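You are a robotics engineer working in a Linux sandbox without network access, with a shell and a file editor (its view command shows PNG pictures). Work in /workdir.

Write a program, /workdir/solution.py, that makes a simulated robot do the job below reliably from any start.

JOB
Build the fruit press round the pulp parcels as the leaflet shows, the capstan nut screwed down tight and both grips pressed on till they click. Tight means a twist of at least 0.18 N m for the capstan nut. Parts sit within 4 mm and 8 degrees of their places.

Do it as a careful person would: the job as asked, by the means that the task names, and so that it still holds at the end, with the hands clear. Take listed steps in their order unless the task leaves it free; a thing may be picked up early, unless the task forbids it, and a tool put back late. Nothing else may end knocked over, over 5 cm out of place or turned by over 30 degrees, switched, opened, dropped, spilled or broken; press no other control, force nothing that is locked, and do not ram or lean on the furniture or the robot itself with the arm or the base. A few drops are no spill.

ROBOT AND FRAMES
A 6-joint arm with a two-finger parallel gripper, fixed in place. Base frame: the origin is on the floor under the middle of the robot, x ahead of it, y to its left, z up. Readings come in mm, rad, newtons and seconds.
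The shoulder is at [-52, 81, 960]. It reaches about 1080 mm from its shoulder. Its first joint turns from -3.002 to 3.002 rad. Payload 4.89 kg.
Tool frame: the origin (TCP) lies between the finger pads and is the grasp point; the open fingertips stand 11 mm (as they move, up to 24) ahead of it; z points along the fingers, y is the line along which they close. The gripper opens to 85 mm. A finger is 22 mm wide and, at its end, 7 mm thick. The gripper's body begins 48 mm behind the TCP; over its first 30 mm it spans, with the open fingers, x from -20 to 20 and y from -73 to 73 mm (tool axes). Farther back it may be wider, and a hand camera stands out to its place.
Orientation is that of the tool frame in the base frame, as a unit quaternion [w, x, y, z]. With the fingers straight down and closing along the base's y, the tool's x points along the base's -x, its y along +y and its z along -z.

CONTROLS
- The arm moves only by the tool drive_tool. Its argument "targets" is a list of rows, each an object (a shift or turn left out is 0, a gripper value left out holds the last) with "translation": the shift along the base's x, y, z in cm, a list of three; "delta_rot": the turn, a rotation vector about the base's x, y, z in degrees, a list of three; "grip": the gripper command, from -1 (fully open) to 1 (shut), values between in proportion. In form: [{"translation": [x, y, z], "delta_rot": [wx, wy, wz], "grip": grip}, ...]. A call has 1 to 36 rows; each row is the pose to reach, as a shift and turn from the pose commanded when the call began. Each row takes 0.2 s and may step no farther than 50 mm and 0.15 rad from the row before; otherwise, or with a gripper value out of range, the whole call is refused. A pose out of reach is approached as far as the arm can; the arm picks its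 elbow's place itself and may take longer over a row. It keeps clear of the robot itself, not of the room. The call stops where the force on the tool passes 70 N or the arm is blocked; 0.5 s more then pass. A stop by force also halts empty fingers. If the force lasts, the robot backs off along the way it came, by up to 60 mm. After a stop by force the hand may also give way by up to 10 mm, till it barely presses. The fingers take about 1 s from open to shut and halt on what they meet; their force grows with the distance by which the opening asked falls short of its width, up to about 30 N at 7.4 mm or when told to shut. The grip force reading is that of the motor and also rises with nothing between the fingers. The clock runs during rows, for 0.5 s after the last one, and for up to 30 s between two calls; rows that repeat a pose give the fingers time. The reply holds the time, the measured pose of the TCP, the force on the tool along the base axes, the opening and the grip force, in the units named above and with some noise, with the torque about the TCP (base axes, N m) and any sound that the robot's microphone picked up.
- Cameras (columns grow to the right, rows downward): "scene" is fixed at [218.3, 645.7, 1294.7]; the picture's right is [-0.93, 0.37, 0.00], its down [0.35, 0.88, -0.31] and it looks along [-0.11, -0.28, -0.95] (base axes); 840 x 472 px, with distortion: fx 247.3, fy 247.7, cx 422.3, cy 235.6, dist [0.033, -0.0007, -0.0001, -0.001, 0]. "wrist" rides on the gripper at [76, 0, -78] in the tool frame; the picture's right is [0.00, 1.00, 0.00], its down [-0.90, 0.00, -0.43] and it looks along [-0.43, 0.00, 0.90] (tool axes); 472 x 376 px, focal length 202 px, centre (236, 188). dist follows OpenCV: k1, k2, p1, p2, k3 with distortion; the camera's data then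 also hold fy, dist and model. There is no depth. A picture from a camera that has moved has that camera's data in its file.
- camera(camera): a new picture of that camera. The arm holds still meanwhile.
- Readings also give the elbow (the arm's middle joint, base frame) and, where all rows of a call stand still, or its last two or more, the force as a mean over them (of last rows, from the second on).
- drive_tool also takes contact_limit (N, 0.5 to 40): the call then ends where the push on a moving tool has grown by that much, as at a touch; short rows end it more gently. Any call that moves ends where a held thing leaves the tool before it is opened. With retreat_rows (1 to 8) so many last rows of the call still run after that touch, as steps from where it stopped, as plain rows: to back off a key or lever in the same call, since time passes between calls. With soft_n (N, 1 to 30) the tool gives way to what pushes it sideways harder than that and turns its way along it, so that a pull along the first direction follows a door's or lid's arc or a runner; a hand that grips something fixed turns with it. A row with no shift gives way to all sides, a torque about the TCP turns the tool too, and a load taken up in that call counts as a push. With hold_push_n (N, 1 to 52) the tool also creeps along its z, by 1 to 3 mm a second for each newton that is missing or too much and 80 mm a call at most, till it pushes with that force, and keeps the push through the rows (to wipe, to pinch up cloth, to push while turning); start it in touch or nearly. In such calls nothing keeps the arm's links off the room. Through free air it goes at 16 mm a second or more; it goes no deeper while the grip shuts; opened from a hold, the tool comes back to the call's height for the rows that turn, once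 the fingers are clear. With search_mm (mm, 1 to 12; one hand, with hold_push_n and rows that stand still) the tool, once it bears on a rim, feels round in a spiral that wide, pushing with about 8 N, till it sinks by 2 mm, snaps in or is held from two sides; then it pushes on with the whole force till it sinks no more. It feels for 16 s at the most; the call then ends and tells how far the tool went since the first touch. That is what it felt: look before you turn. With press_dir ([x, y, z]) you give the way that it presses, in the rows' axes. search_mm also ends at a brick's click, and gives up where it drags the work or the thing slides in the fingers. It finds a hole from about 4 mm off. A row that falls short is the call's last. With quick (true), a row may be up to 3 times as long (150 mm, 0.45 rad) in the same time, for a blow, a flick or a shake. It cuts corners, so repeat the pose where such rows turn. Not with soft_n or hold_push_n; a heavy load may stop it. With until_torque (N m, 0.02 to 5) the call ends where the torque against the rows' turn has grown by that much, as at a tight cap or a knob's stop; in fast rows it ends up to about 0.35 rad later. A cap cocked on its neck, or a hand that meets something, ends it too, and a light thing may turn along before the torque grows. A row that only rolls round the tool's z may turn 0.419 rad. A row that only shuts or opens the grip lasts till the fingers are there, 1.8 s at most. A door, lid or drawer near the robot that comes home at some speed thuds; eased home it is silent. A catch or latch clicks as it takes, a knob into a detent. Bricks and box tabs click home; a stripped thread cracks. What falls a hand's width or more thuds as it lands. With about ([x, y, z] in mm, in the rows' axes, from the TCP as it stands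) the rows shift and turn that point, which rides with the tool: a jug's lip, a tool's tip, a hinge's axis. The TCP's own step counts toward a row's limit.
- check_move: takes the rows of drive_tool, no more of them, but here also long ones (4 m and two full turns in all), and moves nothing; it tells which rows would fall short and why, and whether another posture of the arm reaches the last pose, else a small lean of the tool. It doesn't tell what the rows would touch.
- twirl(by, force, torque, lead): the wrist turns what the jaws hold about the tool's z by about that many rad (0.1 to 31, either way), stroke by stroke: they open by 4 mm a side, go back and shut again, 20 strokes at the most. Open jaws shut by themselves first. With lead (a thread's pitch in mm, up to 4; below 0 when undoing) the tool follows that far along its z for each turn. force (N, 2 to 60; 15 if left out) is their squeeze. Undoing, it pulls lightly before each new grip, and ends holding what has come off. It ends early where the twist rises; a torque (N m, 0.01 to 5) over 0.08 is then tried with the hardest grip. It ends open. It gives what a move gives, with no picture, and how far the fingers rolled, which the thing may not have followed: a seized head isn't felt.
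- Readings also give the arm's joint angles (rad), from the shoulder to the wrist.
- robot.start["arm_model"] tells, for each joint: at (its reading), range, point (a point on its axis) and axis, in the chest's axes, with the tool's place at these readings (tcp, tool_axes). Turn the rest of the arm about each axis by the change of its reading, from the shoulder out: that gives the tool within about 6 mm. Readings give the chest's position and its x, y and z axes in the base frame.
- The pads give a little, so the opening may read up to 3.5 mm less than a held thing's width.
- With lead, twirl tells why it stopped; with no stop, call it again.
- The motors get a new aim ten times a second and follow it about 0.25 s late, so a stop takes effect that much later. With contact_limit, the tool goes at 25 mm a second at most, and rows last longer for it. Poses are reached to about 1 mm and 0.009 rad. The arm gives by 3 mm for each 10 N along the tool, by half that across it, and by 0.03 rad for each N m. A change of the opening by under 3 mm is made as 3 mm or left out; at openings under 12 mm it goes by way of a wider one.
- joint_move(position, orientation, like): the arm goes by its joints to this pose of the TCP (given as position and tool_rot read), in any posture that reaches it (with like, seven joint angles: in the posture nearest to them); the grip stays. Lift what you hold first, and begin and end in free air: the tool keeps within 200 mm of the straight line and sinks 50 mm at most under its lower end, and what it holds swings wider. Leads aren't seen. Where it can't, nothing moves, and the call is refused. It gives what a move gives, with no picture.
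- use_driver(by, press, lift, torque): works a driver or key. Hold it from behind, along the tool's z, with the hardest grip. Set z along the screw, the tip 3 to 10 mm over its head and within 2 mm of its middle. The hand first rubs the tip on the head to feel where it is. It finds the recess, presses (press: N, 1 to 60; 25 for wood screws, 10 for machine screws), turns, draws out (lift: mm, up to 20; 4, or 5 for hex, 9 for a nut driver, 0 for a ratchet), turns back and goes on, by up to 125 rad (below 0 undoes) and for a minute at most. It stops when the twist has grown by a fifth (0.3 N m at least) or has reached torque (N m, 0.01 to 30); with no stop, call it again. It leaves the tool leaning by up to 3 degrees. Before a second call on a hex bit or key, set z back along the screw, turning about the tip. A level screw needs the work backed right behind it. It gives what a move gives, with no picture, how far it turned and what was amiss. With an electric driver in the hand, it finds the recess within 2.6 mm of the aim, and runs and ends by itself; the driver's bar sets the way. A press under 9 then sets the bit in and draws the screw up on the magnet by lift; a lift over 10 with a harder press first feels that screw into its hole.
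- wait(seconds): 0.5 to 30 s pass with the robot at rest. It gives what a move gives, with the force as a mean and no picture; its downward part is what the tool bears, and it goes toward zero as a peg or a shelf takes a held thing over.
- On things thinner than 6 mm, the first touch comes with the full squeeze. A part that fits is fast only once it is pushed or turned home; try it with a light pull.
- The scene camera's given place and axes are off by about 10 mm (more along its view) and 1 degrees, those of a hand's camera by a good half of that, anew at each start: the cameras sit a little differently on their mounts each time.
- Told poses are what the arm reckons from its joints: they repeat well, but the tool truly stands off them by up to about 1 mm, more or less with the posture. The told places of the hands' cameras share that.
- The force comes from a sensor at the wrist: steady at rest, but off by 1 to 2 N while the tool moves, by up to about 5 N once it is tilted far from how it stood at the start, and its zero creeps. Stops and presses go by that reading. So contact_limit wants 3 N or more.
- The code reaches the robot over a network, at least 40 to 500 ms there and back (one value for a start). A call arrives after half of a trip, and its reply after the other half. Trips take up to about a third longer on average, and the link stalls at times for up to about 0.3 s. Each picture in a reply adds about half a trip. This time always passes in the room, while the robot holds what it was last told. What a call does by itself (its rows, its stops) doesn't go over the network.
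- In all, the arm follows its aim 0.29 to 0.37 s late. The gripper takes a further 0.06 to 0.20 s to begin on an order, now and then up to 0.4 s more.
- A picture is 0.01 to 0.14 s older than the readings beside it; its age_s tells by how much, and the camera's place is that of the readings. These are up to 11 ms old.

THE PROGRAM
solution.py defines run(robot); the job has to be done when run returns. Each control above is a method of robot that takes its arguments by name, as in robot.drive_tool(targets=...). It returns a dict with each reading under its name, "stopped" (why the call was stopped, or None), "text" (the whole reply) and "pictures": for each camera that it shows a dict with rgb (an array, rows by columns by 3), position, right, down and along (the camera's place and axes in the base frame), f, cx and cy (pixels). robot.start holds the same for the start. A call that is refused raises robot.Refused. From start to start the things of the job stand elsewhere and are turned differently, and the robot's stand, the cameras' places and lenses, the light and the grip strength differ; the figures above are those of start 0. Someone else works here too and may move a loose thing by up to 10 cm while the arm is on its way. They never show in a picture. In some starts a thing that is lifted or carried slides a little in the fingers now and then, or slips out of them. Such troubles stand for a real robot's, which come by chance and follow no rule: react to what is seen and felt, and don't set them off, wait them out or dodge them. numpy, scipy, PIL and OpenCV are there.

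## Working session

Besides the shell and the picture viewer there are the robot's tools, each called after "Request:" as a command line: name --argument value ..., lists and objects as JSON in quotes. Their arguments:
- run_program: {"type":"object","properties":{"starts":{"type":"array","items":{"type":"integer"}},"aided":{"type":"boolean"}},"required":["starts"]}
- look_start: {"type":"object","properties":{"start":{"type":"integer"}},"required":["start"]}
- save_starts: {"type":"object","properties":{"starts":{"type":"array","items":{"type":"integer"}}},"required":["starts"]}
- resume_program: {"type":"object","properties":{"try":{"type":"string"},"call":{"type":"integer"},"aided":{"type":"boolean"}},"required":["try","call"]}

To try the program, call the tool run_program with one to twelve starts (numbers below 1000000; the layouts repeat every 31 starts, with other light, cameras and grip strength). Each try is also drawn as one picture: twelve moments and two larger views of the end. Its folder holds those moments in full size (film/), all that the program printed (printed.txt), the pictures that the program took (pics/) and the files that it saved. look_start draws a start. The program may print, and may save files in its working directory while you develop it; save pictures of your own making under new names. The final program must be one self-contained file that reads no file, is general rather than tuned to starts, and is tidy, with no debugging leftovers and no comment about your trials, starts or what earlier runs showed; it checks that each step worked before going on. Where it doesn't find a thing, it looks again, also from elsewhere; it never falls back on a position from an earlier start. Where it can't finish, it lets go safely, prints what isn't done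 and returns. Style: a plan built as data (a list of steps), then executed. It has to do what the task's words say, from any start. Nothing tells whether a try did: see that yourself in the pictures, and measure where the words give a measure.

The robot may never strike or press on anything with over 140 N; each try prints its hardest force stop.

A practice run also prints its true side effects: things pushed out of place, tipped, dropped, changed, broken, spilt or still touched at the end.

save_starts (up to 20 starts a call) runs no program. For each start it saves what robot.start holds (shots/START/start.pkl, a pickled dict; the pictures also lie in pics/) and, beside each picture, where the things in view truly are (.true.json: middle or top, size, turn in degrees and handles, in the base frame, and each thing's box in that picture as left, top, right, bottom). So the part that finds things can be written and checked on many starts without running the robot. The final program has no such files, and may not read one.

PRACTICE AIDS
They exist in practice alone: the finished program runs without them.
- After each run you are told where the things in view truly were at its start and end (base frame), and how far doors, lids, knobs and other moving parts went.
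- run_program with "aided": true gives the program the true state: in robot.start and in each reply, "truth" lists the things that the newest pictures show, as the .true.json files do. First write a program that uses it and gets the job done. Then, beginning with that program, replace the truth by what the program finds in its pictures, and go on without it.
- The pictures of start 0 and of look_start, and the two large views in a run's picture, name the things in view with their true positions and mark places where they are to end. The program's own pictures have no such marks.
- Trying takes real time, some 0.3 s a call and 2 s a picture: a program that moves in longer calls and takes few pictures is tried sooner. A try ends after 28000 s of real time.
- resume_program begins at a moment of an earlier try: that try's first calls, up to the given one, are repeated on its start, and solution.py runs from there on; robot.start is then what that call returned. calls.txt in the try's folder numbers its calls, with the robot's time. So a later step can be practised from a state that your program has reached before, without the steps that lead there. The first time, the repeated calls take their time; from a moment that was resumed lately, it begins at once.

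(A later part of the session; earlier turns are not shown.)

```bash
cd /workdir; cat src/b_parts.py; cat src/z_debug.py; cat src/x6.py; cat v/env.py
```

```text
# ---------------------------------------------------------------- the parts, each in its own frame

FLOOR, SPINDLE_TOP = 56.0, 212.0
EYE_X, EYE_Y, EYE_TOP, STAVE = 83.7, 11.6, 80.0, 25.0
PIN_X, ARM_TOP, PIN_TOP = 55.5, 10.2, 25.0
PRONG = 29.0


def pan_shape():
    lug = [(x, y, z) for y in (-7, 7) for x, z in ((70.8, FLOOR), (79.2, FLOOR), (79.2, 64.2), (74.2, 64.2))]
    rib = [(x, y, z) for x in (61.2, 72.3) for y, z in ((-1.3, FLOOR), (1.3, FLOOR), (0, 64.7))]
    spout = [(side * x, -y, z) for side in (1, -1)
             for x, y, z in ((16.7, 97, 65), (13.7, 97, 54), (11.1, 127, 56.2), (9.1, 127, 48))]
    spindle = lathe([(6.9, FLOOR), (6.9, 208), (4.5, SPINDLE_TOP)], count=25)
    leg = np.vstack([lathe([(7, 10)], 98, 0, 9), lathe([(8, 52)], 78, 0, 9)])
    feet = [spun(solid, 45 + 90 * k) for solid in (lathe([(13, 0), (8, 12)], 98, 0, 9), leg) for k in range(4)]
    return Shape([spindle, np.array(spout)] + [spun(lug, 45 + 90 * k) for k in range(4)] + [spun(rib, 0), spun(rib, 180)],
                 hollow=[lathe([(94, 52.8), (98.4, 67.1)], count=73)], lines=[ring(94.3, 67.1)],
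                 unseen=feet + [lathe([(94, 52), (94, FLOOR)])])


def washer_shape(radius, thickness, hub, height):
    return Shape([lathe([(radius, 0), (radius, thickness)], count=49), lathe([(hub, thickness), (hub, height)])],
                 lines=[ring(7.8, height)], step=1.5)


def parcel_shape():
    def outline(inset):
        start = np.arcsin((19.6 + inset) / (55.5 - inset)) / DEG
        bow = arc(55.5 - inset, start, 180 - start, 21)
        return np.vstack([bow, [(bow[-1, 0] + 3.6, 14.5 + inset), (bow[0, 0] - 3.6, 14.5 + inset)]]) - (0, 35)
    layers = ((3.7, 0), (1.1, 1.8), (0, 6.1))
    return Shape([np.vstack([prism(outline(inset), z, 58 - z) for inset, z in layers])], crease=80)


def half_shape():
    def stave(k):
        start, end = 90 + STAVE * k - 10.75 - 1.6 * (k == -3), 90 + STAVE * k + 10.75 + 1.6 * (k == 3)
        return prism(np.vstack([arc(69.3, start, end, 5), arc(60.6, end, start, 2)]) - (0, 40), 0, 84.8)
    eyes = [lathe([(8.5, 56.1), (8.5, EYE_TOP)], x, EYE_Y - 40, 25) for x in (EYE_X, -EYE_X)]
    return Shape([stave(k) for k in range(-3, 4)] + eyes,
                 lines=[ring(5.7, EYE_TOP, x, EYE_Y - 40) for x in (EYE_X, -EYE_X)],
                 bands=[prism(arc(71.05, 2.55, 177.45, 29) - (0, 40), z) for z in (14.65, 28.4, 61.85, 74.65)])


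def board_shape():
    def tooth(*section):
        return np.array([(x, y, z) for y in (-8.1, 8.1) for x, z in section], float)
    outer = tooth((38.6, 29.2), (39.7, 35), (42.3, 35), (42.3, 29.2))
    return Shape([prism(arc(58, 1.5, 178.5, 25) - (0, 29.5), 0, 11.5), box(-42.3, 42.3, -8.1, 8.1, 11.5, 29.2),
                  tooth((-9.1, 29.2), (-8.8, 35), (8.8, 35), (9.1, 29.2)), outer, outer * (-1, 1, 1)])


def nut_shape():
    ends = [lathe([(radius, low), (radius, high)], x, 0, 21) for x in (PIN_X, -PIN_X)
            for radius, low, high in ((10.8, 0, ARM_TOP), (3.2, ARM_TOP, PIN_TOP))]
    return Shape([lathe([(14.7, 0), (14.7, 28)]), box(-PIN_X, PIN_X, -6.9, 6.9, 0.1, ARM_TOP - 0.1)] + ends,
                 lines=[ring(7.5, 28)], step=1.5)


def staple_shape():
    prongs = [lathe([(1.2, 0), (2.4, 2.5), (2.4, PRONG)], x, 0, 17) for x in (EYE_Y, -EYE_Y)]
    return Shape([box(-17.3, 17.3, -3.6, 3.6, PRONG, 50)] + prongs, step=1.0)


SHAPES = {
    "pan": pan_shape(),
    "disc": washer_shape(58.5, 3.5, 12.4, 36),
    "parcel": parcel_shape(),
    "half": half_shape(),
    "staple": staple_shape(),
    "holder": Shape([box(-30, 30, -35, 35, 0, 20)]),
    "board": board_shape(),
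    "block": Shape([box(-45.8, 45.8, -11.85, 11.85, 0.2, 23.7)]),
    "plate": washer_shape(42, 5.9, 15.9, 18),
    "nut": nut_shape(),
    "grip": Shape([lathe([(9.6, 0), (10.55, 14), (11.7, 30.5), (11.4, 36), (9.55, 41.3)], count=25)], crease=40, step=1.0),
}
SHAPES["bowl"] = Shape(SHAPES["pan"].solids[:1], hollow=SHAPES["pan"].solids[-1:], lines=[ring(94.3, 67.1)])
SHAPES["bore"] = Shape([lathe([(7.8, 0), (7.8, 0.5)])])
RACK_SEATS = [shift(0, y, 4) for y in (20, -20)]
SHAPES["rack"] = Shape(SHAPES["holder"].solids + [apply(seat, SHAPES["staple"].solids[0]) for seat in RACK_SEATS])
SHAPES["leaflet"] = Shape([np.array([(x, y, z) for y in (-217, 217) for x, z in ((0, 0), (147, 273), (190, 0))], float)], step=9)

# How many times a part looks the same in a turn about its z axis; round ones count as ROUND.
ROUND = 24
SYMMETRY = {"disc": ROUND, "plate": ROUND, "grip": ROUND, "block": 2, "staple": 2, "nut": 2, "rack": 2, "holder": 2}
# How a part lies on the table where it does not stand on its base.
LYING = {"grip": shift(0, 21, 9.6) @ turn(x=86.1 * DEG)}
# Turns that put another face up and still leave a part the same.
FLIPS = {"parcel": [about((0, 0, 29), turn(y=np.pi))],
         "block": [about((0, 0, 11.95), turn(x=k * np.pi / 2)) for k in (1, 2, 3)]}
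# Changes of pose that leave a part's outline much the same.
LOOKALIKES = {"half": [shift(y=-40) @ turn(z=side * STAVE * DEG) @ shift(y=40) for side in (1, -1)],
              "grip": [inverse(LYING["grip"]) @ turn(z=np.pi) @ LYING["grip"]]}
# Colours as (mean, spread) of log red/green, log green/blue and log red, all relative to the table top.
RED = ((0.95, 0.06, -0.15), (0.33, 0.08, 0.5))
PINE = ((0.26, 0.43, 0.0), (0.07, 0.11, 0.28))
BRASS = ((0.32, 1.1, 0.0), (0.14, 0.3, 0.35))
IRON = ((0.05, -0.03, -1.25), (0.07, 0.09, 0.36))
COLOURS = {
    "pan": [RED],
    "nut": [RED],
    "parcel": [((0.14, 0.21, 0.05), (0.045, 0.055, 0.22))],
    "half": [((0.37, 0.5, -0.3), (0.07, 0.12, 0.38)), ((0.15, 0.12, -1.25), (0.12, 0.18, 0.25))],
    "board": [PINE],
    "holder": [PINE],
    "rack": [PINE, BRASS],
    "staple": [BRASS],
    "block": [((0.42, 0.32, -0.6), (0.075, 0.09, 0.36))],
    "plate": [IRON],
    "grip": [((0.46, 0.38, 0.0), (0.12, 0.17, 0.2))],
    "leaflet": [((0.45, 0.2, -0.3), (0.17, 0.17, 0.6)), ((0.2, 0.2, -0.1), (0.05, 0.1, 0.5))],
}


def coloured(kind):
    """The solids that have the part's colour: all but the pan's spindle and the staple's prongs."""
    return SHAPES[kind].solids[{"pan": slice(1, None), "staple": slice(1)}.get(kind, slice(None))]


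def lying(kind):
    return LYING.get(kind, np.eye(4))


def alike(kind, pose):
    """The poses, turned about its z axis, in which the part looks just the same."""
    count = SYMMETRY.get(kind, 1)
    return [pose @ turn(z=2 * np.pi * k / count) for k in range(count)]


def tidiest(kind, pose):
    """Of the poses in which the part looks just the same, the one nearest to how it is laid out."""
    poses = alike(kind, pose) if kind in LYING else [pose] + [pose @ flip for flip in FLIPS.get(kind, ())]
    return max(poses, key=lambda same: same[2, :3] @ lying(kind)[2, :3])


@lru_cache(maxsize=None)
def rests_of(kind):
    """The directions in a part that point up when it rests on a table, on one side or another."""
    rests = [lying(kind)[2, :3]]
    for up in SHAPES[kind].settle(directions(150)):
        if (np.array(rests) @ up).max() < np.cos(12 * DEG):
            rests.append(up)
    return np.array(rests)


# ---- practice only
import os, pickle, sys, time
np.set_printoptions(suppress=True, linewidth=200, precision=1)
_D = dict(n=0, calls=0, robot=None, log=None, clock=0, truth=None, step=0, job=None)
def _log(*a):
    if _D['log'] is None: _D['log'] = open('log.txt', 'w')
    print('[%d %.0fs]' % (_D['calls'], _D['clock']), *a, file=_D['log'], flush=True)
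class _R:
    def __init__(s, r): s.r = r; s.start = r.start; s.Refused = r.Refused
    def __getattr__(s, name):
        def call(**k):
            o = getattr(s.r, name)(**k); _D['calls'] += 1; _D['clock'] = o.get('clock', _D['clock'])
            _D['F'] = o['wrist_force'][2] if 'wrist_force' in o else _D.get('F')
            if o.get('truth'): _D['truth'] = o['truth']
            known = ('clock', 'position', 'tool_rot', 'wrist_force', 'ft_torque', 'opening', 'grasp_force', 'joint', 'elbow', 'chest', 'truth', 'taken')
            extra = [l for l in o['text'].split('\n') if not l.startswith(known)]
            if name != 'camera' and (extra or o['stopped'] or name != 'drive_tool' or len(k) > 1 or len(k['targets']) == 1):
                _log(' ', name, {a: b for a, b in k.items() if a != 'targets'}, 'z', o.get('position', [0] * 3)[2] if 'left the tool' not in o['text'] else o['position'], 'F', o.get('wrist_force'), 'T', o.get('ft_torque'), 'op', o.get('opening'), o.get('grasp_force'), '|'.join(extra)[:260].replace("the commanded pose now lies on the row's line as far as the tool got", ''))
            return o
        return call
def _draw(entries, tag):
    ims = []
    for v in list({id(e[0]): e[0] for e in entries}.values())[:1]:
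        im = cv2.resize(v.rgb[..., ::-1], None, fx=2, fy=2, interpolation=cv2.INTER_CUBIC)
        for w, cam, S, T, others in entries:
            if w is v:
                for q in v.project(apply(T, S.points[v.visible(S, T, others)])) * 2 + .5: im[int(q[1]):int(q[1]) + 2, int(q[0]):int(q[0]) + 2] = (0, 255, 0)
        ims.append(im)
    os.makedirs('dbg', exist_ok=True); cv2.imwrite('dbg/%03d_%s.jpg' % (_D['calls'], tag), ims[0], [1, 92])
_fit = fit_edges
def fit_edges(scene, spread, reaches):
    x, a, n = _fit(scene, spread, reaches); _D['last'] = (scene, x, a, n); _D['best'] = max(_D.get('best', 0), a); _D['fits'] = _D.get('fits', 0) + 1; return x, a, n
def _six(T): return '%s %s' % (T[:3, 3].round(1), (rotvec(T) / DEG).round(1))
def _wrap(cls, name, after):
    f = getattr(cls, name)
    def g(*a, **k):
        pre = after(None, None, *a, **k); r = f(*a, **k); after(r, [pre], *a, **k); return r
    setattr(cls, name, g)
def _held(r, pre, s, view):
    if pre is None: _D['best'] = _D['fits'] = 0; return s.hold
    _log('held', s.held.kind, r, _six(inverse(PADS) @ s.hold @ inverse(pre[0]) @ PADS), 'ag %.2f n %d fits %d' % (_D['best'], _D['last'][3], _D['fits']), 'op', s.arm.opening, 'Fz', _D.get('F')); _draw([(view, view.camera, s.held.shape, view.tool @ s.hold, ())], 'held')
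def _press(r, pre, s, view, *a):
    if pre is None: return s.axis
    sc, x, a, n = _D['last']; _log('press', (x[:4] * [1, 1, 1, 57.3]).round(1), 'ag %.2f n %d' % (a, n), 'own', (np.abs(np.r_[0, 0, 0, x[4:]].reshape(-1, 3)).max(0) * [1, 1, 57.3]).round(1)); _draw(sc(0 * x), 'press')
def _on(r, pre, s, view, thing, *a):
    if pre is None: return thing.pose
    _log('onpress', thing.kind, 'ag %.2f n %d' % (r, _D['last'][3]), _six(inverse(s.axis) @ thing.pose), 'moved', (thing.pose - pre[0])[:3, 3].round(1)); _draw([(view, view.camera, thing.shape, thing.pose, screens(s.things(thing)))], 'on')
_wrap(Scene, 'refit_on_press', _on)
def _init(s, *a): Exception.__init__(s, *a); _log('!!!!!', type(s).__name__, *a)
Trouble.__init__ = _init
def _low(r, pre, s, place):
    if pre is None: return inverse(s.scene.axis) @ place
    _log('lowered', s.scene.held.kind, (s.arm.tool @ s.scene.hold - s.scene.frame(SEATS[s.scene.held.kind].carrier) @ r)[:3, 3].round(1))
_wrap(Job, 'lower_into', _low)
def _re(r, pre, s, view, thing):
    if pre is None: return thing.pose
    _log('recheck', thing.kind, r, _six(inverse(pre[0]) @ thing.pose), 'ag %.2f' % refine([view], thing.kind, thing.pose, (1, 1, .1, .01), (1.5,))[1], 'at', thing.middle.round()); _draw([(view, view.camera, thing.shape, thing.pose, ())], 'recheck')
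def _mv(r, pre, s, kind):
    if pre is None: return time.process_time()
    m = r; T = m.source @ m.grasp
    more = 'w %.0f back %s%s -> %s tilt %.0f lean %.0f' % (m.width, m.back.round(), '' if m.out is m.back else ' out %s' % m.out.round(), 'press' if s.scene.over_press(m.target[:3, 3]) else m.target[:3, 3].round(), np.arccos(-(m.target @ m.grasp)[2, 2]) / DEG, Thing(m.thing.kind, m.target).lean / DEG)
    _log('move', m.thing.kind, 'lean %.0f cost %.1f tilt %.0f cam %s' % (m.thing.lean / DEG, m.cost, np.arccos(-T[2, 2]) / DEG, 'low' if T[2, 0] < 1e-6 else 'high'), more, 'at', m.thing.middle.round(), 'r %.0f cpu %.1f' % (distance_out(m.thing.middle), time.process_time() - pre[0]))
def _stock(r, pre, s, *a):
    if pre is None: return time.process_time()
    _log('pan', _six(s.axis), 'mount', _six(s.arm.mount_error), 'stock', *['%s %.2f' % (t.kind, t.score) for t in s.loose + s.obstacles], 'cpu %.0f' % (time.process_time() - pre[0]))
def _say(name):
    def f(r, pre, s, *a, **k):
        if pre is not None: _log(name, *[x for x in a if isinstance(x, (str, float, int))], '->', r if isinstance(r, (bool, float, int, type(None), np.bool_)) else '')
    return f
_wrap(Scene, 'refit_held', _held); _wrap(Scene, 'refit_press', _press); _wrap(Scene, 'recheck', _re); _wrap(Job, 'choose_move', _mv); _wrap(Scene, 'take_stock', _stock)
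for _c, _n in ((Scene, 'seek'), (Scene, 'follow_press'), (Job, 'put_back'), (Job, 'recover'), (Job, 'put_down'), (Job, 'sits_right')): _wrap(_c, _n, _say(_n))
def _ff(r, pre, s, views, kind, *a):
    if pre is None: return time.process_time()
    _log('fallen', kind, 'score %.2f lean %.0f bottom %.1f at' % (r.score, r.lean / DEG, r.bottom - s.table), r.middle.round(), 'up', r.pose[2, :3].round(1), 'cpu %.0f' % (time.process_time() - pre[0]))
    if r.score: _draw([(v, v.camera, r.shape, r.pose, ()) for v in views], 'fallen')
_wrap(Finder, 'find_fallen', _ff)
_look = Arm.look; _VM = {}
def _look2(s):
    v = _look(s); sc = _D['job'].scene if _D['job'] else None
    _VM[_D['calls']] = dict(tool=v.tool, opening=v.opening, hold=sc and sc.hold, held=sc and sc.held and sc.held.kind, things=sc and {k: [(t.kind, t.pose) for t in getattr(sc, k)] for k in ('press', 'loose', 'obstacles')})
    pickle.dump(_VM, open('views.pkl', 'wb')); return v
Arm.look = _look2
def _state(job):
    s = job.scene; f = lambda L: [(t.kind, t.pose) for t in L]
    return dict(places=[t.place for t in s.press], press=f(s.press), loose=f(s.loose), obstacles=f(s.obstacles), area=s.area, footprint=s.footprint, table=s.finder.table, tint=s.finder.tint, top=s.finder.top, mounts=job.arm.mounts, err=job.arm.mount_error, aim=job.arm.aim)
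def _restore(job, d):
    s = job.scene; s.area, s.footprint, s.finder = d['area'], d['footprint'], Finder(d['table'], d['tint'])
    s.finder.top = d['top']
    for k in ('press', 'loose', 'obstacles'): setattr(s, k, [Thing(*t) for t in d[k]])
    for t, p in zip(s.press, d.get('places', ())): t.place = p
    job.arm.mounts, job.arm.mount_error, job.arm.aim, job.arm.doubt = d['mounts'], d['err'], d['aim'], .2
_run = run
def run(robot):
    global PLAN
    R = _R(robot); t0 = time.time(); first = 0
    def stepper(i, name, action):
        def f(job, *a):
            _D['job'] = job
            if RESUME and i == RESUME['step'] and not job.scene.press: _restore(job, RESUME)
            _log('=====', i, name, 'real %.0f cpu %.0f' % (time.time() - t0, time.process_time())); action(job, *a)
            R.wait(seconds=0.5); os.makedirs('state', exist_ok=True); pickle.dump(dict(_state(job), step=i + 1, call=_D['calls']), open('state/%02d.pkl' % (i + 1), 'wb'))
        return f
    PLAN = [(n, stepper(i, n, f), *a) for i, (n, f, *a) in enumerate(PLAN)][RESUME['step'] if RESUME else 0:STOP]
    if RESUME:
        _D['calls'] = RESUME['call']; R.start = dict(robot.start, pictures=robot.camera(camera='wrist')['pictures']); _D['calls'] += 1
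    _run(R); _log('end real %.0f cpu %.0f' % (time.time() - t0, time.process_time()))


# practice only: lets the held part go at a random moment of a carry
_follow = Arm.follow
_DROP = dict(rng=None, count={}, plan=None, held=None)
def _dropping(arm, poses, opening=None, **options):
    job = _D['job']; held = job.scene.held if job else None
    if _DROP['rng'] is None and job and job.scene.press: _DROP['rng'] = np.random.default_rng(int(abs(job.arm.mount_error[0, 3]) * 1e4))
    if held is not None and len(poses) > 4 and not options and opening is None and _DROP['held'] is not job.move and sys._getframe(2).f_code.co_name == 'go' and sys._getframe(3).f_code.co_name != 'put_back':
        rng, n = _DROP['rng'], _DROP['count'].get(held.kind, 0); _DROP['held'] = job.move
        if rng.random() < (.75, .45, .15, 0)[min(n, 3)]:
            _DROP['count'][held.kind] = n + 1; k = rng.integers(2, len(poses) + 1)
            _follow(arm, poses[:k])
            if not arm.dropped:
                _log('DROP', held.kind, 'row %d/%d' % (k, len(poses)), 'bottom %.0f' % (apply(arm.tool @ job.scene.hold, held.shape.hull)[:, 2].min() - job.scene.finder.table), 'from axis %.0f' % gap(arm.tool, job.scene.axis))
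                _follow(arm, [arm.aim] * 2, min(85, arm.opening + 25)); arm.dropped, arm.stopped = True, 'test drop'
            return False
    return _follow(arm, poses, opening, **options)
Arm.follow = _dropping
import glob,pickle,sys,time,u
for f in sorted(glob.glob('/workdir/src/[a-h]_*.py')): exec(compile(open(f).read(),f,'exec'))
KIND={'fruit press pan':'pan','drain disc':'disc','pulp parcel':'parcel','basket half':'half','locking staple':'staple','pressing board':'board','pressing block':'block','pressure plate':'plate','capstan nut':'nut','wooden grip':'grip','staple block':'holder'}
def true_pose(t):
    k=KIND.get(t['name']);x,y,z=t['centre'];T=shift(x,y,740)@turn(z=t['yaw']*DEG)
    if k=='pan': T=T@shift(0,15)
    if k=='half': T=T@shift(0,4)
    if k in('block','holder','staple'): T=T@turn(z=np.pi/2)
    if k=='staple': T=raised(T,4)
    if k=='grip': T=T@turn(z=-np.pi/2)@shift(0,21,9.3)@turn(x=85.5*DEG)
    return k,T
def load(f):
    d=pickle.load(open(f,'rb'));return [(t,View(P,T,o)) for t,P,T,o in d['views']],[true_pose(t) for t in d['truth'] if t['name'] in KIND]
def overlay(v,things,c=None,w=472,h=376,s=1):
    c=np.array([236,188]) if c is None else c
    im=u.crop(dict(rgb=v.rgb),c,w,h,s)
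    for S,T in things:
        S=SHAPES[S] if isinstance(S,str) else S
        for q in v.project(apply(T,S.points[v.visible(S,T,[(SHAPES[a] if isinstance(a,str) else a,b) for a,b in things if b is not T])])):
            q=(q-[c[0]-w/2,c[1]-h/2])*s+(s-1)/2
            if 0<=q[0]<im.shape[1]-1 and 0<=q[1]<im.shape[0]-1: im[int(round(q[1])),int(round(q[0]))]=(0,255,0)
    return im
np.set_printoptions(suppress=True,linewidth=170)
import json,os
def rundir(tag): return (glob.glob('/workdir/runs/'+tag) or sorted(glob.glob('/workdir/runs/*'+tag+'*')))[-1]
def loadrun(tag,calls=None,state=1):
    d=rundir(tag);st=pickle.load(open(f'{d}/state/%02d.pkl'%state,'rb')) if os.path.exists(f'{d}/state/%02d.pkl'%state) else None
    meta=pickle.load(open(d+'/views.pkl','rb')) if os.path.exists(d+'/views.pkl') else {};V={}
    fs=sorted(glob.glob(d+'/pics/*_wrist.json'),key=lambda f:int(os.path.basename(f).split('_')[0]))
    for f,n in zip(fs[::-1],sorted(meta)[::-1]):
        if calls is not None and n not in calls: continue
        P=json.load(open(f));P['rgb']=cv2.imread(f[:-4]+'png')[...,::-1];v=View(P,np.eye(4),meta.get(n,{}).get('opening',85))
        if st: v.tool=v.told@inverse(st['mounts'][0]);v.camera=v.told@st['err']
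        if n in meta: v.tool=meta[n]['tool'];v.meta=meta[n]
        V[n]=v
    return dict(sorted(V.items())),st

def ov(v,S,T,c=None,w=200,h=160,s=3,others=(),gamma=.7):
    S=SHAPES[S] if isinstance(S,str) else S
    if c is None: q=v.project(apply(T,S.points[v.visible(S,T,others)]));c=(q.min(0)+q.max(0))/2
    im=(255*(u.crop(dict(rgb=v.rgb),c,w,h,s)/255)**gamma).astype('u1')
    for q in v.project(apply(T,S.points[v.visible(S,T,others)])):
        q=(q-[c[0]-w/2,c[1]-h/2])*s+(s-1)/2;cv2.circle(im,tuple(np.round(q).astype(int)),1,(0,255,0),-1)
    return im
def metas(tag): return pickle.load(open(rundir(tag)+'/views.pkl','rb'))
```

```bash
cd /workdir; cat src/f_plan.py
```

```text
# ---------------------------------------------------------------- grasps and free room

def along(*offsets):
    return [(shift(x=x), 0.04 * abs(x)) for x in offsets]


STAVES = {k: shift(y=-40) @ turn(z=STAVE * k * DEG) @ shift(y=64.3) for k in range(-3, 4)}
# Where a part is held: its width there, the lowest and highest level for the pads, and the places with their costs.
HOLDS = {
    "disc": (24.8, 9.0, 36.0, along(0)),
    "parcel": (41.0, 30.0, 58.0, along(0, 12, -12, 24, -24, 27, -27)),
    "half": (10.0, 66.0, 85.0, [(STAVES[k], 1.5 * k * k) for k in range(-2, 3)]),
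    "staple": (34.6, 35.5, 50.0, [(turn(z=np.pi / 2), 0.0)]),
    "board": (16.2, 14.0, 30.0, along(0, 12, -12, 17, -17, 24, -24)),
    "block": (24.0, 9.0, 24.0, along(0, 12, -12, 25, -25, 30, -30)),
    "plate": (31.8, 7.7, 18.0, along(0)),
    "nut": (29.4, 12.7, 28.0, along(0)),
    "grip": (23.4, 3.0, 18.0, [(inverse(LYING["grip"]) @ shift(y=-8) @ turn(z=np.pi / 2), 0.0)]),
}
# Where a part that has fallen can be pinched: a point between the pads, the closing direction and the width.
PINCHES = {
    "disc": [((0, 0, 22), LEFT, 24.8), ((48, 0, 1.75), UP, 3.5)],
    "parcel": [((x, -1, z), LEFT, 41.0) for x in (0, 22, -22) for z in (16, 42)]
    + [((0, y, 29), UP, 58.0) for y in (13, 0, -14)],
    "half": [(stave[:3, 3] + z * UP, stave[:3, 1], 10.0) for stave in STAVES.values() for z in (10, 42, 75)],
    "staple": [((0, 0, 42), AHEAD, 34.6), ((0, 0, 42), LEFT, 7.2)],
    "board": [((x, 0, 22), LEFT, 16.2) for x in (0, 32, -32)] + [((x, 0, 5.7), LEFT, 56.0) for x in (10, -10)]
    + [((x, y, 5.7), UP, 11.5) for x, y in ((0, 21), (25, -20), (-25, -20), (46, -20), (-46, -20))] + [((0, 0, 17.5), UP, 35.0)],
    "block": [((x, 0, 12), closing, 23.7) for x in (0, 20, -20, 35, -35) for closing in (LEFT, UP)],
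    "plate": [((0, 0, 12.5), LEFT, 31.8), ((33, 0, 3), UP, 5.9), ((0, 0, 3), LEFT, 84.0)],
    "nut": [((0, 0, 18), LEFT, 29.4), ((0, 0, 14), UP, 28.0)] + [((x, 0, 5), LEFT, 21.6) for x in (PIN_X, -PIN_X)]
    + [((x, 0, 5), closing, width) for x in (31, -31) for closing, width in ((LEFT, 13.8), (UP, ARM_TOP))],
    "grip": [((0, 0, 29), LEFT, 23.4), ((0, 0, 20.6), UP, 41.3)],
}
TILTS = (0, 14, -14, 28, -28, 38, -38, 46, -46, 55, -55)
PICK_PLAY, RELEASE_PLAY = 15.0, 8.0
# The room that each solid of the hand would like to have, and the least that the pads get on the table and on the press.
ELBOW_ROOM, AMPLE, SNUG = np.array(10 * [12.0] + 5 * [15.0]), 2.0, 0.5
LIFTS = (0, 12, 28, 50, 80, 120)
LEVELS = (22, 45, 75, 105, 145, 185, 230, 290)
STRAIGHT_UP = np.zeros(3)
SLIGHT_LEAN, SLANTS, SWIVELS = 20 * DEG, (10, -10, 20, -20, 30, -30), (15, -15, 30, -30, 45, -45)
SKEWS = [(slant, 0) for slant in SLANTS] + [(0, swivel) for swivel in SWIVELS]

# A way to handle a part: the hand comes from the offset back, takes it at source @ grasp, draws it free by the offset
# out and brings it to the target.
Move = namedtuple("Move", "cost thing grasp width source target back out",
                  defaults=(np.inf, *5 * [None], STRAIGHT_UP, STRAIGHT_UP))


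def cheapest(moves):
    return min(moves, key=lambda move: move.cost, default=Move())


def opened(width, play=PICK_PLAY):
    return min(85.0, width + play)


@lru_cache(maxsize=None)
def pad_corners(opening):
    return np.vstack(hand_solids(opening)[:2])


def tip_at(opening):
    return pad_corners(opening)[:, 2].max()


def lowest(tool, opening):
    """The height of the fingertips."""
    return apply(tool, pad_corners(opening))[:, 2].min()


@lru_cache(maxsize=None)
def grasps_of(kind):
    """The usual ways to hold a part, each as a cost, a tool pose in the part's frame and a width."""
    width, low, top, places = HOLDS[kind]
    tip, grasps = tip_at(width), []
    for tilt in TILTS:
        pose = hand_pose((0, 0, 0), 0.0, tilt * DEG)
        pad = apply(pose, [(x, 0, tip - z) for x in range(-11, 12, 2) for z in range(0, 39, 2)])
        lift = (low + 5 if kind == "half" and abs(tilt) > 30 else low) - pad[:, 2].min()
        touching = pad[pad[:, 2] + lift <= top, 0]
        pose = shift(-(touching.min() + touching.max()) / 2, 0, lift) @ pose
        sides = (0,) if kind in SYMMETRY and kind not in LYING else (0, np.pi)
        grasps += [(cost + abs(tilt) / 25 + 0.3 * (tilt < 0), place @ turn(z=side) @ pose, width)
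                   for place, cost in places for side in sides]
    return grasps


def pinches_of(thing, table, skews=((0, 0),)):
    """The ways to pinch a part just as it lies, in the same form; skews slant and swivel the closing direction."""
    grasps, skin = [], apply(thing.pose, thing.shape.skin)
    for pose, pinch, (slant, swivel) in itertools.product(alike(thing.kind, thing.pose)[::2], PINCHES[thing.kind], skews):
        point, closing, width = pinch
        cost = 0.03 * norm(point - thing.shape.centre_of_mass) + 3 * (width < 8) + abs(slant + swivel) / 6
        point, closing, tip = apply(pose, point), pose[:3, :3] @ closing, tip_at(width)
        if abs(closing[2]) > 0.7 and (swivel or (slant and width > 6)):
            continue
        closing = apply(turn(z=swivel * DEG) @ turn(*slant * DEG * unit(np.cross(closing, UP) + (1e-6, 0, 0))), closing)
        corners = np.vstack([hand_bulk(round(opening)).corners for opening in (width, opened(width))])
        upward = (UP - closing * closing[2]) / max(0.05, 1 - closing[2] ** 2)
        for side, angle, deep in itertools.product((1, -1), np.arange(0, 360, 15) * DEG, (9, 16)):
            tool = shift(*point) @ inverse(levelling(side * closing)) @ turn(x=np.pi / 2) @ turn(y=angle) @ shift(z=deep - tip)
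            tool = shift(*upward * max(0, table + 2.3 - apply(tool, corners)[:, 2].min())) @ tool
            x, _, z = apply(inverse(tool), point)
            inset = min(11 - abs(x), tip - z)
            if tool[2, 2] < -0.25 and inset > -1 and awkwardness(tool) < np.inf:
                x, y, z = apply(inverse(tool), skin).T
                between = y[(np.abs(x) < 11) & (z < tip) & (z > tip - 38) & (np.abs(y) < width / 2 + 15)]
                low, high = (between.min(), between.max()) if (slant or swivel) and len(between) else (-width / 2, width / 2)
                grasps.append((cost + max(0, 10 - inset) / 4, inverse(thing.pose) @ tool @ shift(y=(low + high) / 2), high - low))
    return [entry for entry in grasps if entry[2] <= 84]


class Bulk:
    """Convex solids in one frame, packed for quick distance checks."""

    def __init__(self, solids):
        faces = [faces_of(solid) for solid in solids]
        self.starts = np.cumsum([0] + [len(some) for some in faces[:-1]])
        self.faces, self.corners = np.vstack(faces), np.vstack(solids)

    def distances(self, points):
        return np.maximum.reduceat(points @ self.faces[:, :3].T + self.faces[:, 3], self.starts, 1).min(0)


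@lru_cache(maxsize=None)
def hand_bulk(opening):
    return Bulk(hand_solids(opening))


@lru_cache(maxsize=None)
def part_bulk(kind):
    return Bulk(SHAPES[kind].solids)


def awkwardness(tool):
    """A cost for the arm's posture at this tool pose, infinite where it can't work there."""
    posture = Posture(tool)
    if not posture.possible or abs(posture.roll) > ROLL_LIMIT - 0.15 or tool[2, 2] > 0.01:
        return np.inf
    slack = min(posture.slack, Posture(raised(tool, 45)).slack)
    if slack < 6:
        return np.inf
    out, aside, _ = turn(z=-bearing(tool[:3, 3]))[:3, :3] @ tool[:3, 2]
    stretch = max(0, 30 - slack, 2 * (posture.slack - 545)) / 15
    return stretch + 4 * max(0, tool[2, 2] + 0.5) + 3 * max(0, -out) + abs(aside) + abs(posture.roll) / 8


def way_out(pose, back):
    """Poses on the way back by this offset and then up."""
    sideways = [shift(*share * back) @ pose for share in (0, 0.2, 0.45, 0.7) if back.any()]
    return sideways + [raised(shift(*back) @ pose, lift) for lift in LIFTS]


def withdrawal(kind, pose, grasp, opening):
    """The offset by which the hand draws back from a part it has let go: level, where a finger lies under the part."""
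    tool, skin = pose @ grasp, apply(pose, SHAPES[kind].skin[::2])
    slant, bulk = abs(tool[2, 1]), hand_bulk(round(opening))
    if slant < 0.12 and all(bulk.distances(apply(inverse(out), skin)).min() > 0 for out in way_out(tool, STRAIGHT_UP)[1:]):
        return STRAIGHT_UP
    return -45 * unit(tool[:3, 2] * (1, 1, slant < 0.6))


class Room:
    """The free room above the table, over the area that the parts are spread on."""

    def __init__(self, table, area, footprint, things):
        self.table, self.area, self.footprint, self.things = table, area, footprint, things
        self.clouds = [apply(thing.pose, thing.shape.skin) for thing in things]
        self.lows, self.highs = (np.array([pick(cloud, 0) for cloud in self.clouds]) for pick in (np.min, np.max))
        self.coarse = np.vstack([cloud[::9] for cloud in self.clouds])

    def only(self, things):
        return Room(self.table, self.area, self.footprint, things)

    def along_with(self, thing):
        return self.only(self.things + [thing])

    def gaps(self, pose, bulk):
        """How far each of the bulk's solids stays from the things."""
        corners = apply(pose, bulk.corners)
        low, high = corners.min(0) - 16, corners.max(0) + 16
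        close = [self.clouds[i] for i in np.flatnonzero(((self.highs > low) & (self.lows < high)).all(1))]
        points = np.vstack(close + [high])
        points = apply(inverse(pose), points[((points >= low) & (points <= high)).all(1)])
        within = ((points > bulk.corners.min(0) - 16) & (points < bulk.corners.max(0) + 16)).all(1)
        return bulk.distances(np.vstack([points[within], (0, 0, 1000)]))

    def arm_is_clear(self, tool, overhang=215.0):
        """Whether the arm's links miss the things and the table and stay about over the area."""
        for start, end, radius in Posture(tool).links:
            share = np.clip((self.coarse - start) @ (end - start) / ((end - start) @ (end - start)), 0, 1)
            if (min(norm(self.coarse - start - share[:, None] * (end - start)).min(),
                    start[2] - self.table - 8, end[2] - self.table - 8) < radius + 8
                    or depth_outside([self.area], start[None, :2])[0] > overhang):
                return False
        return True

    def crowding(self, tool, opening, least=AMPLE, back=STRAIGHT_UP):
        """A cost for how near the hand comes to things at this pose and on its way out, infinite where it is too near."""
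        bulk, drawn = hand_bulk(round(opening)), shift(*back) @ tool
        heights = apply(tool, bulk.corners)[:, 2] - self.table
        if (heights.min() < least or heights[bulk.corners[:, 2] < -45].min() < 8 or not self.arm_is_clear(tool)
                or (back.any() and not (Posture(drawn).possible and self.arm_is_clear(drawn)))):
            return np.inf
        gaps = np.inf
        for pose in way_out(tool, back):
            gaps = np.minimum(gaps, self.gaps(pose, bulk))
            if gaps[:2].min() < least or gaps[2:].min() < least + 2:
                return np.inf
        return (np.maximum(0, ELBOW_ROOM - gaps) ** 2).sum() / 36 + 3 * np.maximum(0, 2 - gaps).sum()

    def easiest(self, poses, grasp, opening, bound=np.inf):
        """The cost and the part's pose among these at which the grasp is the easiest, the fingers closing level."""
        ranked = [(awkwardness(pose @ grasp), pose) for pose in poses if abs((pose @ grasp)[2, 1]) < 0.12]
        best = (bound, None)
        for cost, pose in sorted(ranked, key=lambda entry: entry[0]):
            if cost < best[0]:
                cost += self.crowding(pose @ grasp, opening, SNUG if pose[2, 3] > self.table + FLOOR - 5 else AMPLE)
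                best = (cost, pose) if cost < best[0] else best
        return best if best[1] is not None else (np.inf, None)

    def route(self, start, goal, bulk, loaded):
        """Poses on a clear way from start to goal; a load stays as low as it can."""
        poses = [start] + path(start, goal, 30)
        bottoms = [apply(pose, bulk.corners)[:, 2].min() - self.table for pose in poses]
        needs = []
        for index, (pose, bottom) in enumerate(zip(poses, bottoms)):
            least = max(bottom, 105) if not loaded else 0 if 0 < index < len(poses) - 1 else bottom
            for level in np.unique(np.maximum(LEVELS, least)):
                lifted = within_reach(raised(pose, level - bottom))
                if self.gaps(lifted, bulk).min() > 14 and self.arm_is_clear(raised(lifted, -6), np.inf):
                    break
            needs.append(level)
        levels = [min(max(needs[:index + 2]), max(needs[max(0, index - 1):])) for index in range(len(poses))]
        return [within_reach(raised(pose, level - bottom)) for pose, level, bottom in zip(poses, levels, bottoms)] + [goal]

    def open_points(self, tree):
        """Points on the table within the footprint, the roomiest and handiest first."""
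        points = np.array([polar(angle, radius, 0)[:2] for radius in range(500, 860, 15)
                           for angle in np.arange(-np.pi, np.pi, 15 / radius)])
        points, taken = points[depth_outside([self.footprint], points) < 0], []
        rooms = np.minimum(tree.query(points)[0], 35 - depth_outside([self.footprint], points))
        for point in points[np.argsort(np.maximum(0, norm(points - SHOULDER[:2]) - 720) / 6 - rooms)]:
            if len(taken) < 14 and all(norm(point - other) > 40 for other in taken):
                taken.append(point)
        return taken

    @cached_property
    def clearings(self):
        """Open points, each with the room round it."""
        tree = cKDTree(self.coarse[:, :2])
        return [(point, tree.query(point)[0]) for point in self.open_points(tree)]

    def free_spots(self, kind, shunned=np.zeros((0, 2))):
        """Poses for a part on the free table top, the roomiest first."""
        tree, poses = cKDTree(np.vstack([self.coarse[:, :2], shunned])), []
        for point, yaw in itertools.product(self.open_points(tree), np.arange(0, 360, 20) * DEG):
            pose = shift(*point, self.table) @ turn(z=yaw) @ lying(kind)
            outline = apply(pose, SHAPES[kind].points)[:, :2]
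            room = tree.query(outline)[0].min()
            if room > 14 and depth_outside([self.footprint], outline).max() < 0:
                poses.append((room, pose))
        return [pose for _, pose in sorted(poses, key=lambda entry: -entry[0])]


# ---------------------------------------------------------------- ways to move a part

def best_transfer(room, thing, targets, grasps):
    """The easiest way to move a part to one of the target poses with a single grasp."""
    best = Move()
    for cost, grasp, width in sorted(grasps, key=lambda entry: entry[0]):
        taking, source = room.easiest(alike(thing.kind, thing.pose), grasp, opened(width), best.cost - cost)
        if source is not None:
            leaving, target = room.easiest(targets or [source], grasp, opened(width, RELEASE_PLAY), best.cost - cost - taking)
            if target is not None:
                best = Move(cost + taking + leaving, thing, grasp, width, source, target)
    return best


def best_detour(room, thing, grasps, spots, targets=(), onward=()):
    """The easiest way to move a part to one of the spots, from where it can go on to one of the targets, if any."""
    grasps = [entry for entry in grasps if best_transfer(room, thing, None, [entry]).thing]
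    onward = [entry for entry in onward if room.easiest(targets, entry[1], opened(entry[2], RELEASE_PLAY))[1] is not None]
    moves = []
    for spot in spots if grasps and (onward or not targets) else ():
        there = best_transfer(room, thing, alike(thing.kind, spot), grasps)
        rest = best_transfer(room, Thing(thing.kind, spot), targets, onward).cost if there.thing and targets else 0
        if there.cost + rest < np.inf:
            moves.append(there._replace(cost=there.cost + rest + gap(spot, thing.pose) / 150))
        if len(moves) == 10:
            break
    return cheapest(moves)


@lru_cache(maxsize=None)
def tipping(kind):
    """Directions in a part that may point up when it is let go, with how far it then leans at rest, and costs."""
    circle = prism(arc(1, 0, 357, 120), 0)
    ups = np.vstack([rests_of(kind), directions(1500), circle[:, [0, 2, 1]], circle[:, [2, 0, 1]]])
    rests = SHAPES[kind].settle(ups)
    leans = np.min([np.abs(np.arccos(np.clip(rests @ flip[2, :3], -1, 1)) - np.arccos(lying(kind)[2, 2]))
                    for flip in [np.eye(4)] + FLIPS.get(kind, [])], 0)
    margins = np.arccos(np.where(leans > leans[:, None] + 0.5, ups @ ups.T, -1).max(1).clip(-1, 1))
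    heights = ((SHAPES[kind].centre_of_mass - SHAPES[kind].hull) @ rests.T).max(0)
    costs = leans * (9 + 0.25 * (heights - heights.min())) + 3 * norm(ups - rests) + 12 * np.maximum(0, 0.5 - margins)
    return ups[margins > 0.14], leans[margins > 0.14], costs[margins > 0.14]


def best_attitude(kind, grasp, width):
    """How to hold a part over the table so that it drops nearest to upright: a cost, its lean at rest and its pose."""
    ups, leans, costs = tipping(kind)
    hand = hand_bulk(round(opened(width, RELEASE_PLAY))).corners
    floors = (apply(grasp, hand) @ ups.T - np.where(hand[:, 2:] < -45, 9, 3.5)).min(0)
    hull = SHAPES[kind].hull - SHAPES[kind].centre_of_mass
    heights = SHAPES[kind].hull @ ups.T
    bottoms = heights.min(0)
    drops, closing, pointing = np.maximum(0, bottoms - floors), ups @ grasp[:3, 1], ups @ grasp[:3, 2]
    costs = costs + drops * (0.2 + 0.5 * np.abs(closing)) + 2 * np.abs(closing) + 4 * np.maximum(0, pointing + 0.6)
    # A part that rests on the lower finger rolls off it, unless its weight is in line with the finger and its foot.
    finger = apply(grasp, np.outer(np.sign(closing), (0, -width / 2, 0))) - SHAPES[kind].centre_of_mass
    feet = np.ma.array(hull @ unit(np.cross(finger, ups)).T, mask=heights > bottoms + 0.5)
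    costs += 0.7 * closing ** 2 * np.clip(np.maximum(feet.min(0), -feet.max(0)).data, 0, 15)
    costs[(pointing > -0.3) | (drops > 30)] = np.inf
    best = costs.argmin()
    x, y, _ = apply(levelling(ups[best]), SHAPES[kind].middle)
    return costs[best], leans[best], shift(-x, -y, -min(bottoms[best], floors[best])) @ levelling(ups[best])


def best_release(room, thing, grasp, width):
    """A cost and the pose in which to let a part go; one that stays on its side has its top turned half to the robot."""
    cost, lean, attitude = best_attitude(thing.kind, grasp, width)
    ranked, opening = [], opened(width, RELEASE_PLAY)
    for (point, free), yaw in itertools.product(room.clearings[:10], np.arange(0, 360, 20) * DEG):
        pose = shift(*point, room.table) @ turn(z=yaw) @ attitude
        facing = abs(0.7 + pose[:2, 2] @ unit(point - SHOULDER[:2])) + 2 * near(pose, thing.pose, 150, 50 * DEG)
        ranked.append((awkwardness(pose @ grasp) + max(0, thing.shape.radius + 30 - free) / 8 + gap(pose, thing.pose) / 250
                       + max(0, distance_out(point) - 720) / 80 + 3 * (lean > 0.5) * facing, pose))
    for effort, pose in sorted(ranked, key=lambda entry: entry[0]) if cost < np.inf else ():
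        if effort < np.inf and room.gaps(pose, part_bulk(thing.kind)).min() > 8:
            effort += room.crowding(pose @ grasp, opening, back=withdrawal(thing.kind, pose, grasp, opening))
            if effort < np.inf:
                return cost + effort, pose
    return np.inf, None


def best_pinch(room, thing, pinches, targets=()):
    """The easiest way to get a fallen part to one of the targets, or else to stand it up on the table."""
    crowded, bulk, ranked, moves = room.along_with(thing), part_bulk(thing.kind), [], []
    jammed = min(-3, room.gaps(thing.pose, bulk).min() - 2)

    def comes_free(out):
        return all(room.gaps(pose, bulk).min() > jammed for pose in way_out(thing.pose, out))

    slides = [out for length in (35, 70) for out in prism(arc(length, 0, 330, 12), 4) if comes_free(out)]
    for cost, grasp, width in pinches:
        cost += awkwardness(thing.pose @ grasp)
        leaving = min(awkwardness(pose @ grasp) for pose in targets) if targets else best_attitude(thing.kind, grasp, width)[0]
        ranked.append((cost + leaving, cost, grasp, width))
    for _, cost, grasp, width in sorted((entry for entry in ranked if entry[0] < np.inf), key=lambda entry: entry[0]):
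        tool, least = thing.pose @ grasp, min(1.5, 84 - width)
        backs = (STRAIGHT_UP, -45 * tool[:3, 2], 4 * UP - 90 * unit(tool[:3, 2] * (1, 1, 0)))
        takings = ((crowded.crowding(tool, opened(width), least, back), back) for back in backs)
        taking, back = next((entry for entry in takings if entry[0] < np.inf), (np.inf, None))
        if back is None:
            continue
        outs = (out for out in slides if room.crowding(tool, width, least, out) < np.inf)
        out = back if comes_free(back) else next(outs, None)
        if out is None:
            continue
        leaving, target = (room.easiest(targets, grasp, opened(width, RELEASE_PLAY)) if targets
                           else best_release(room, thing, grasp, width))
        if target is not None:
            moves.append(Move(cost + taking + leaving, thing, grasp, width, thing.pose, target, back, out))
        if len(moves) == 8:
            break
    return cheapest(moves)
```

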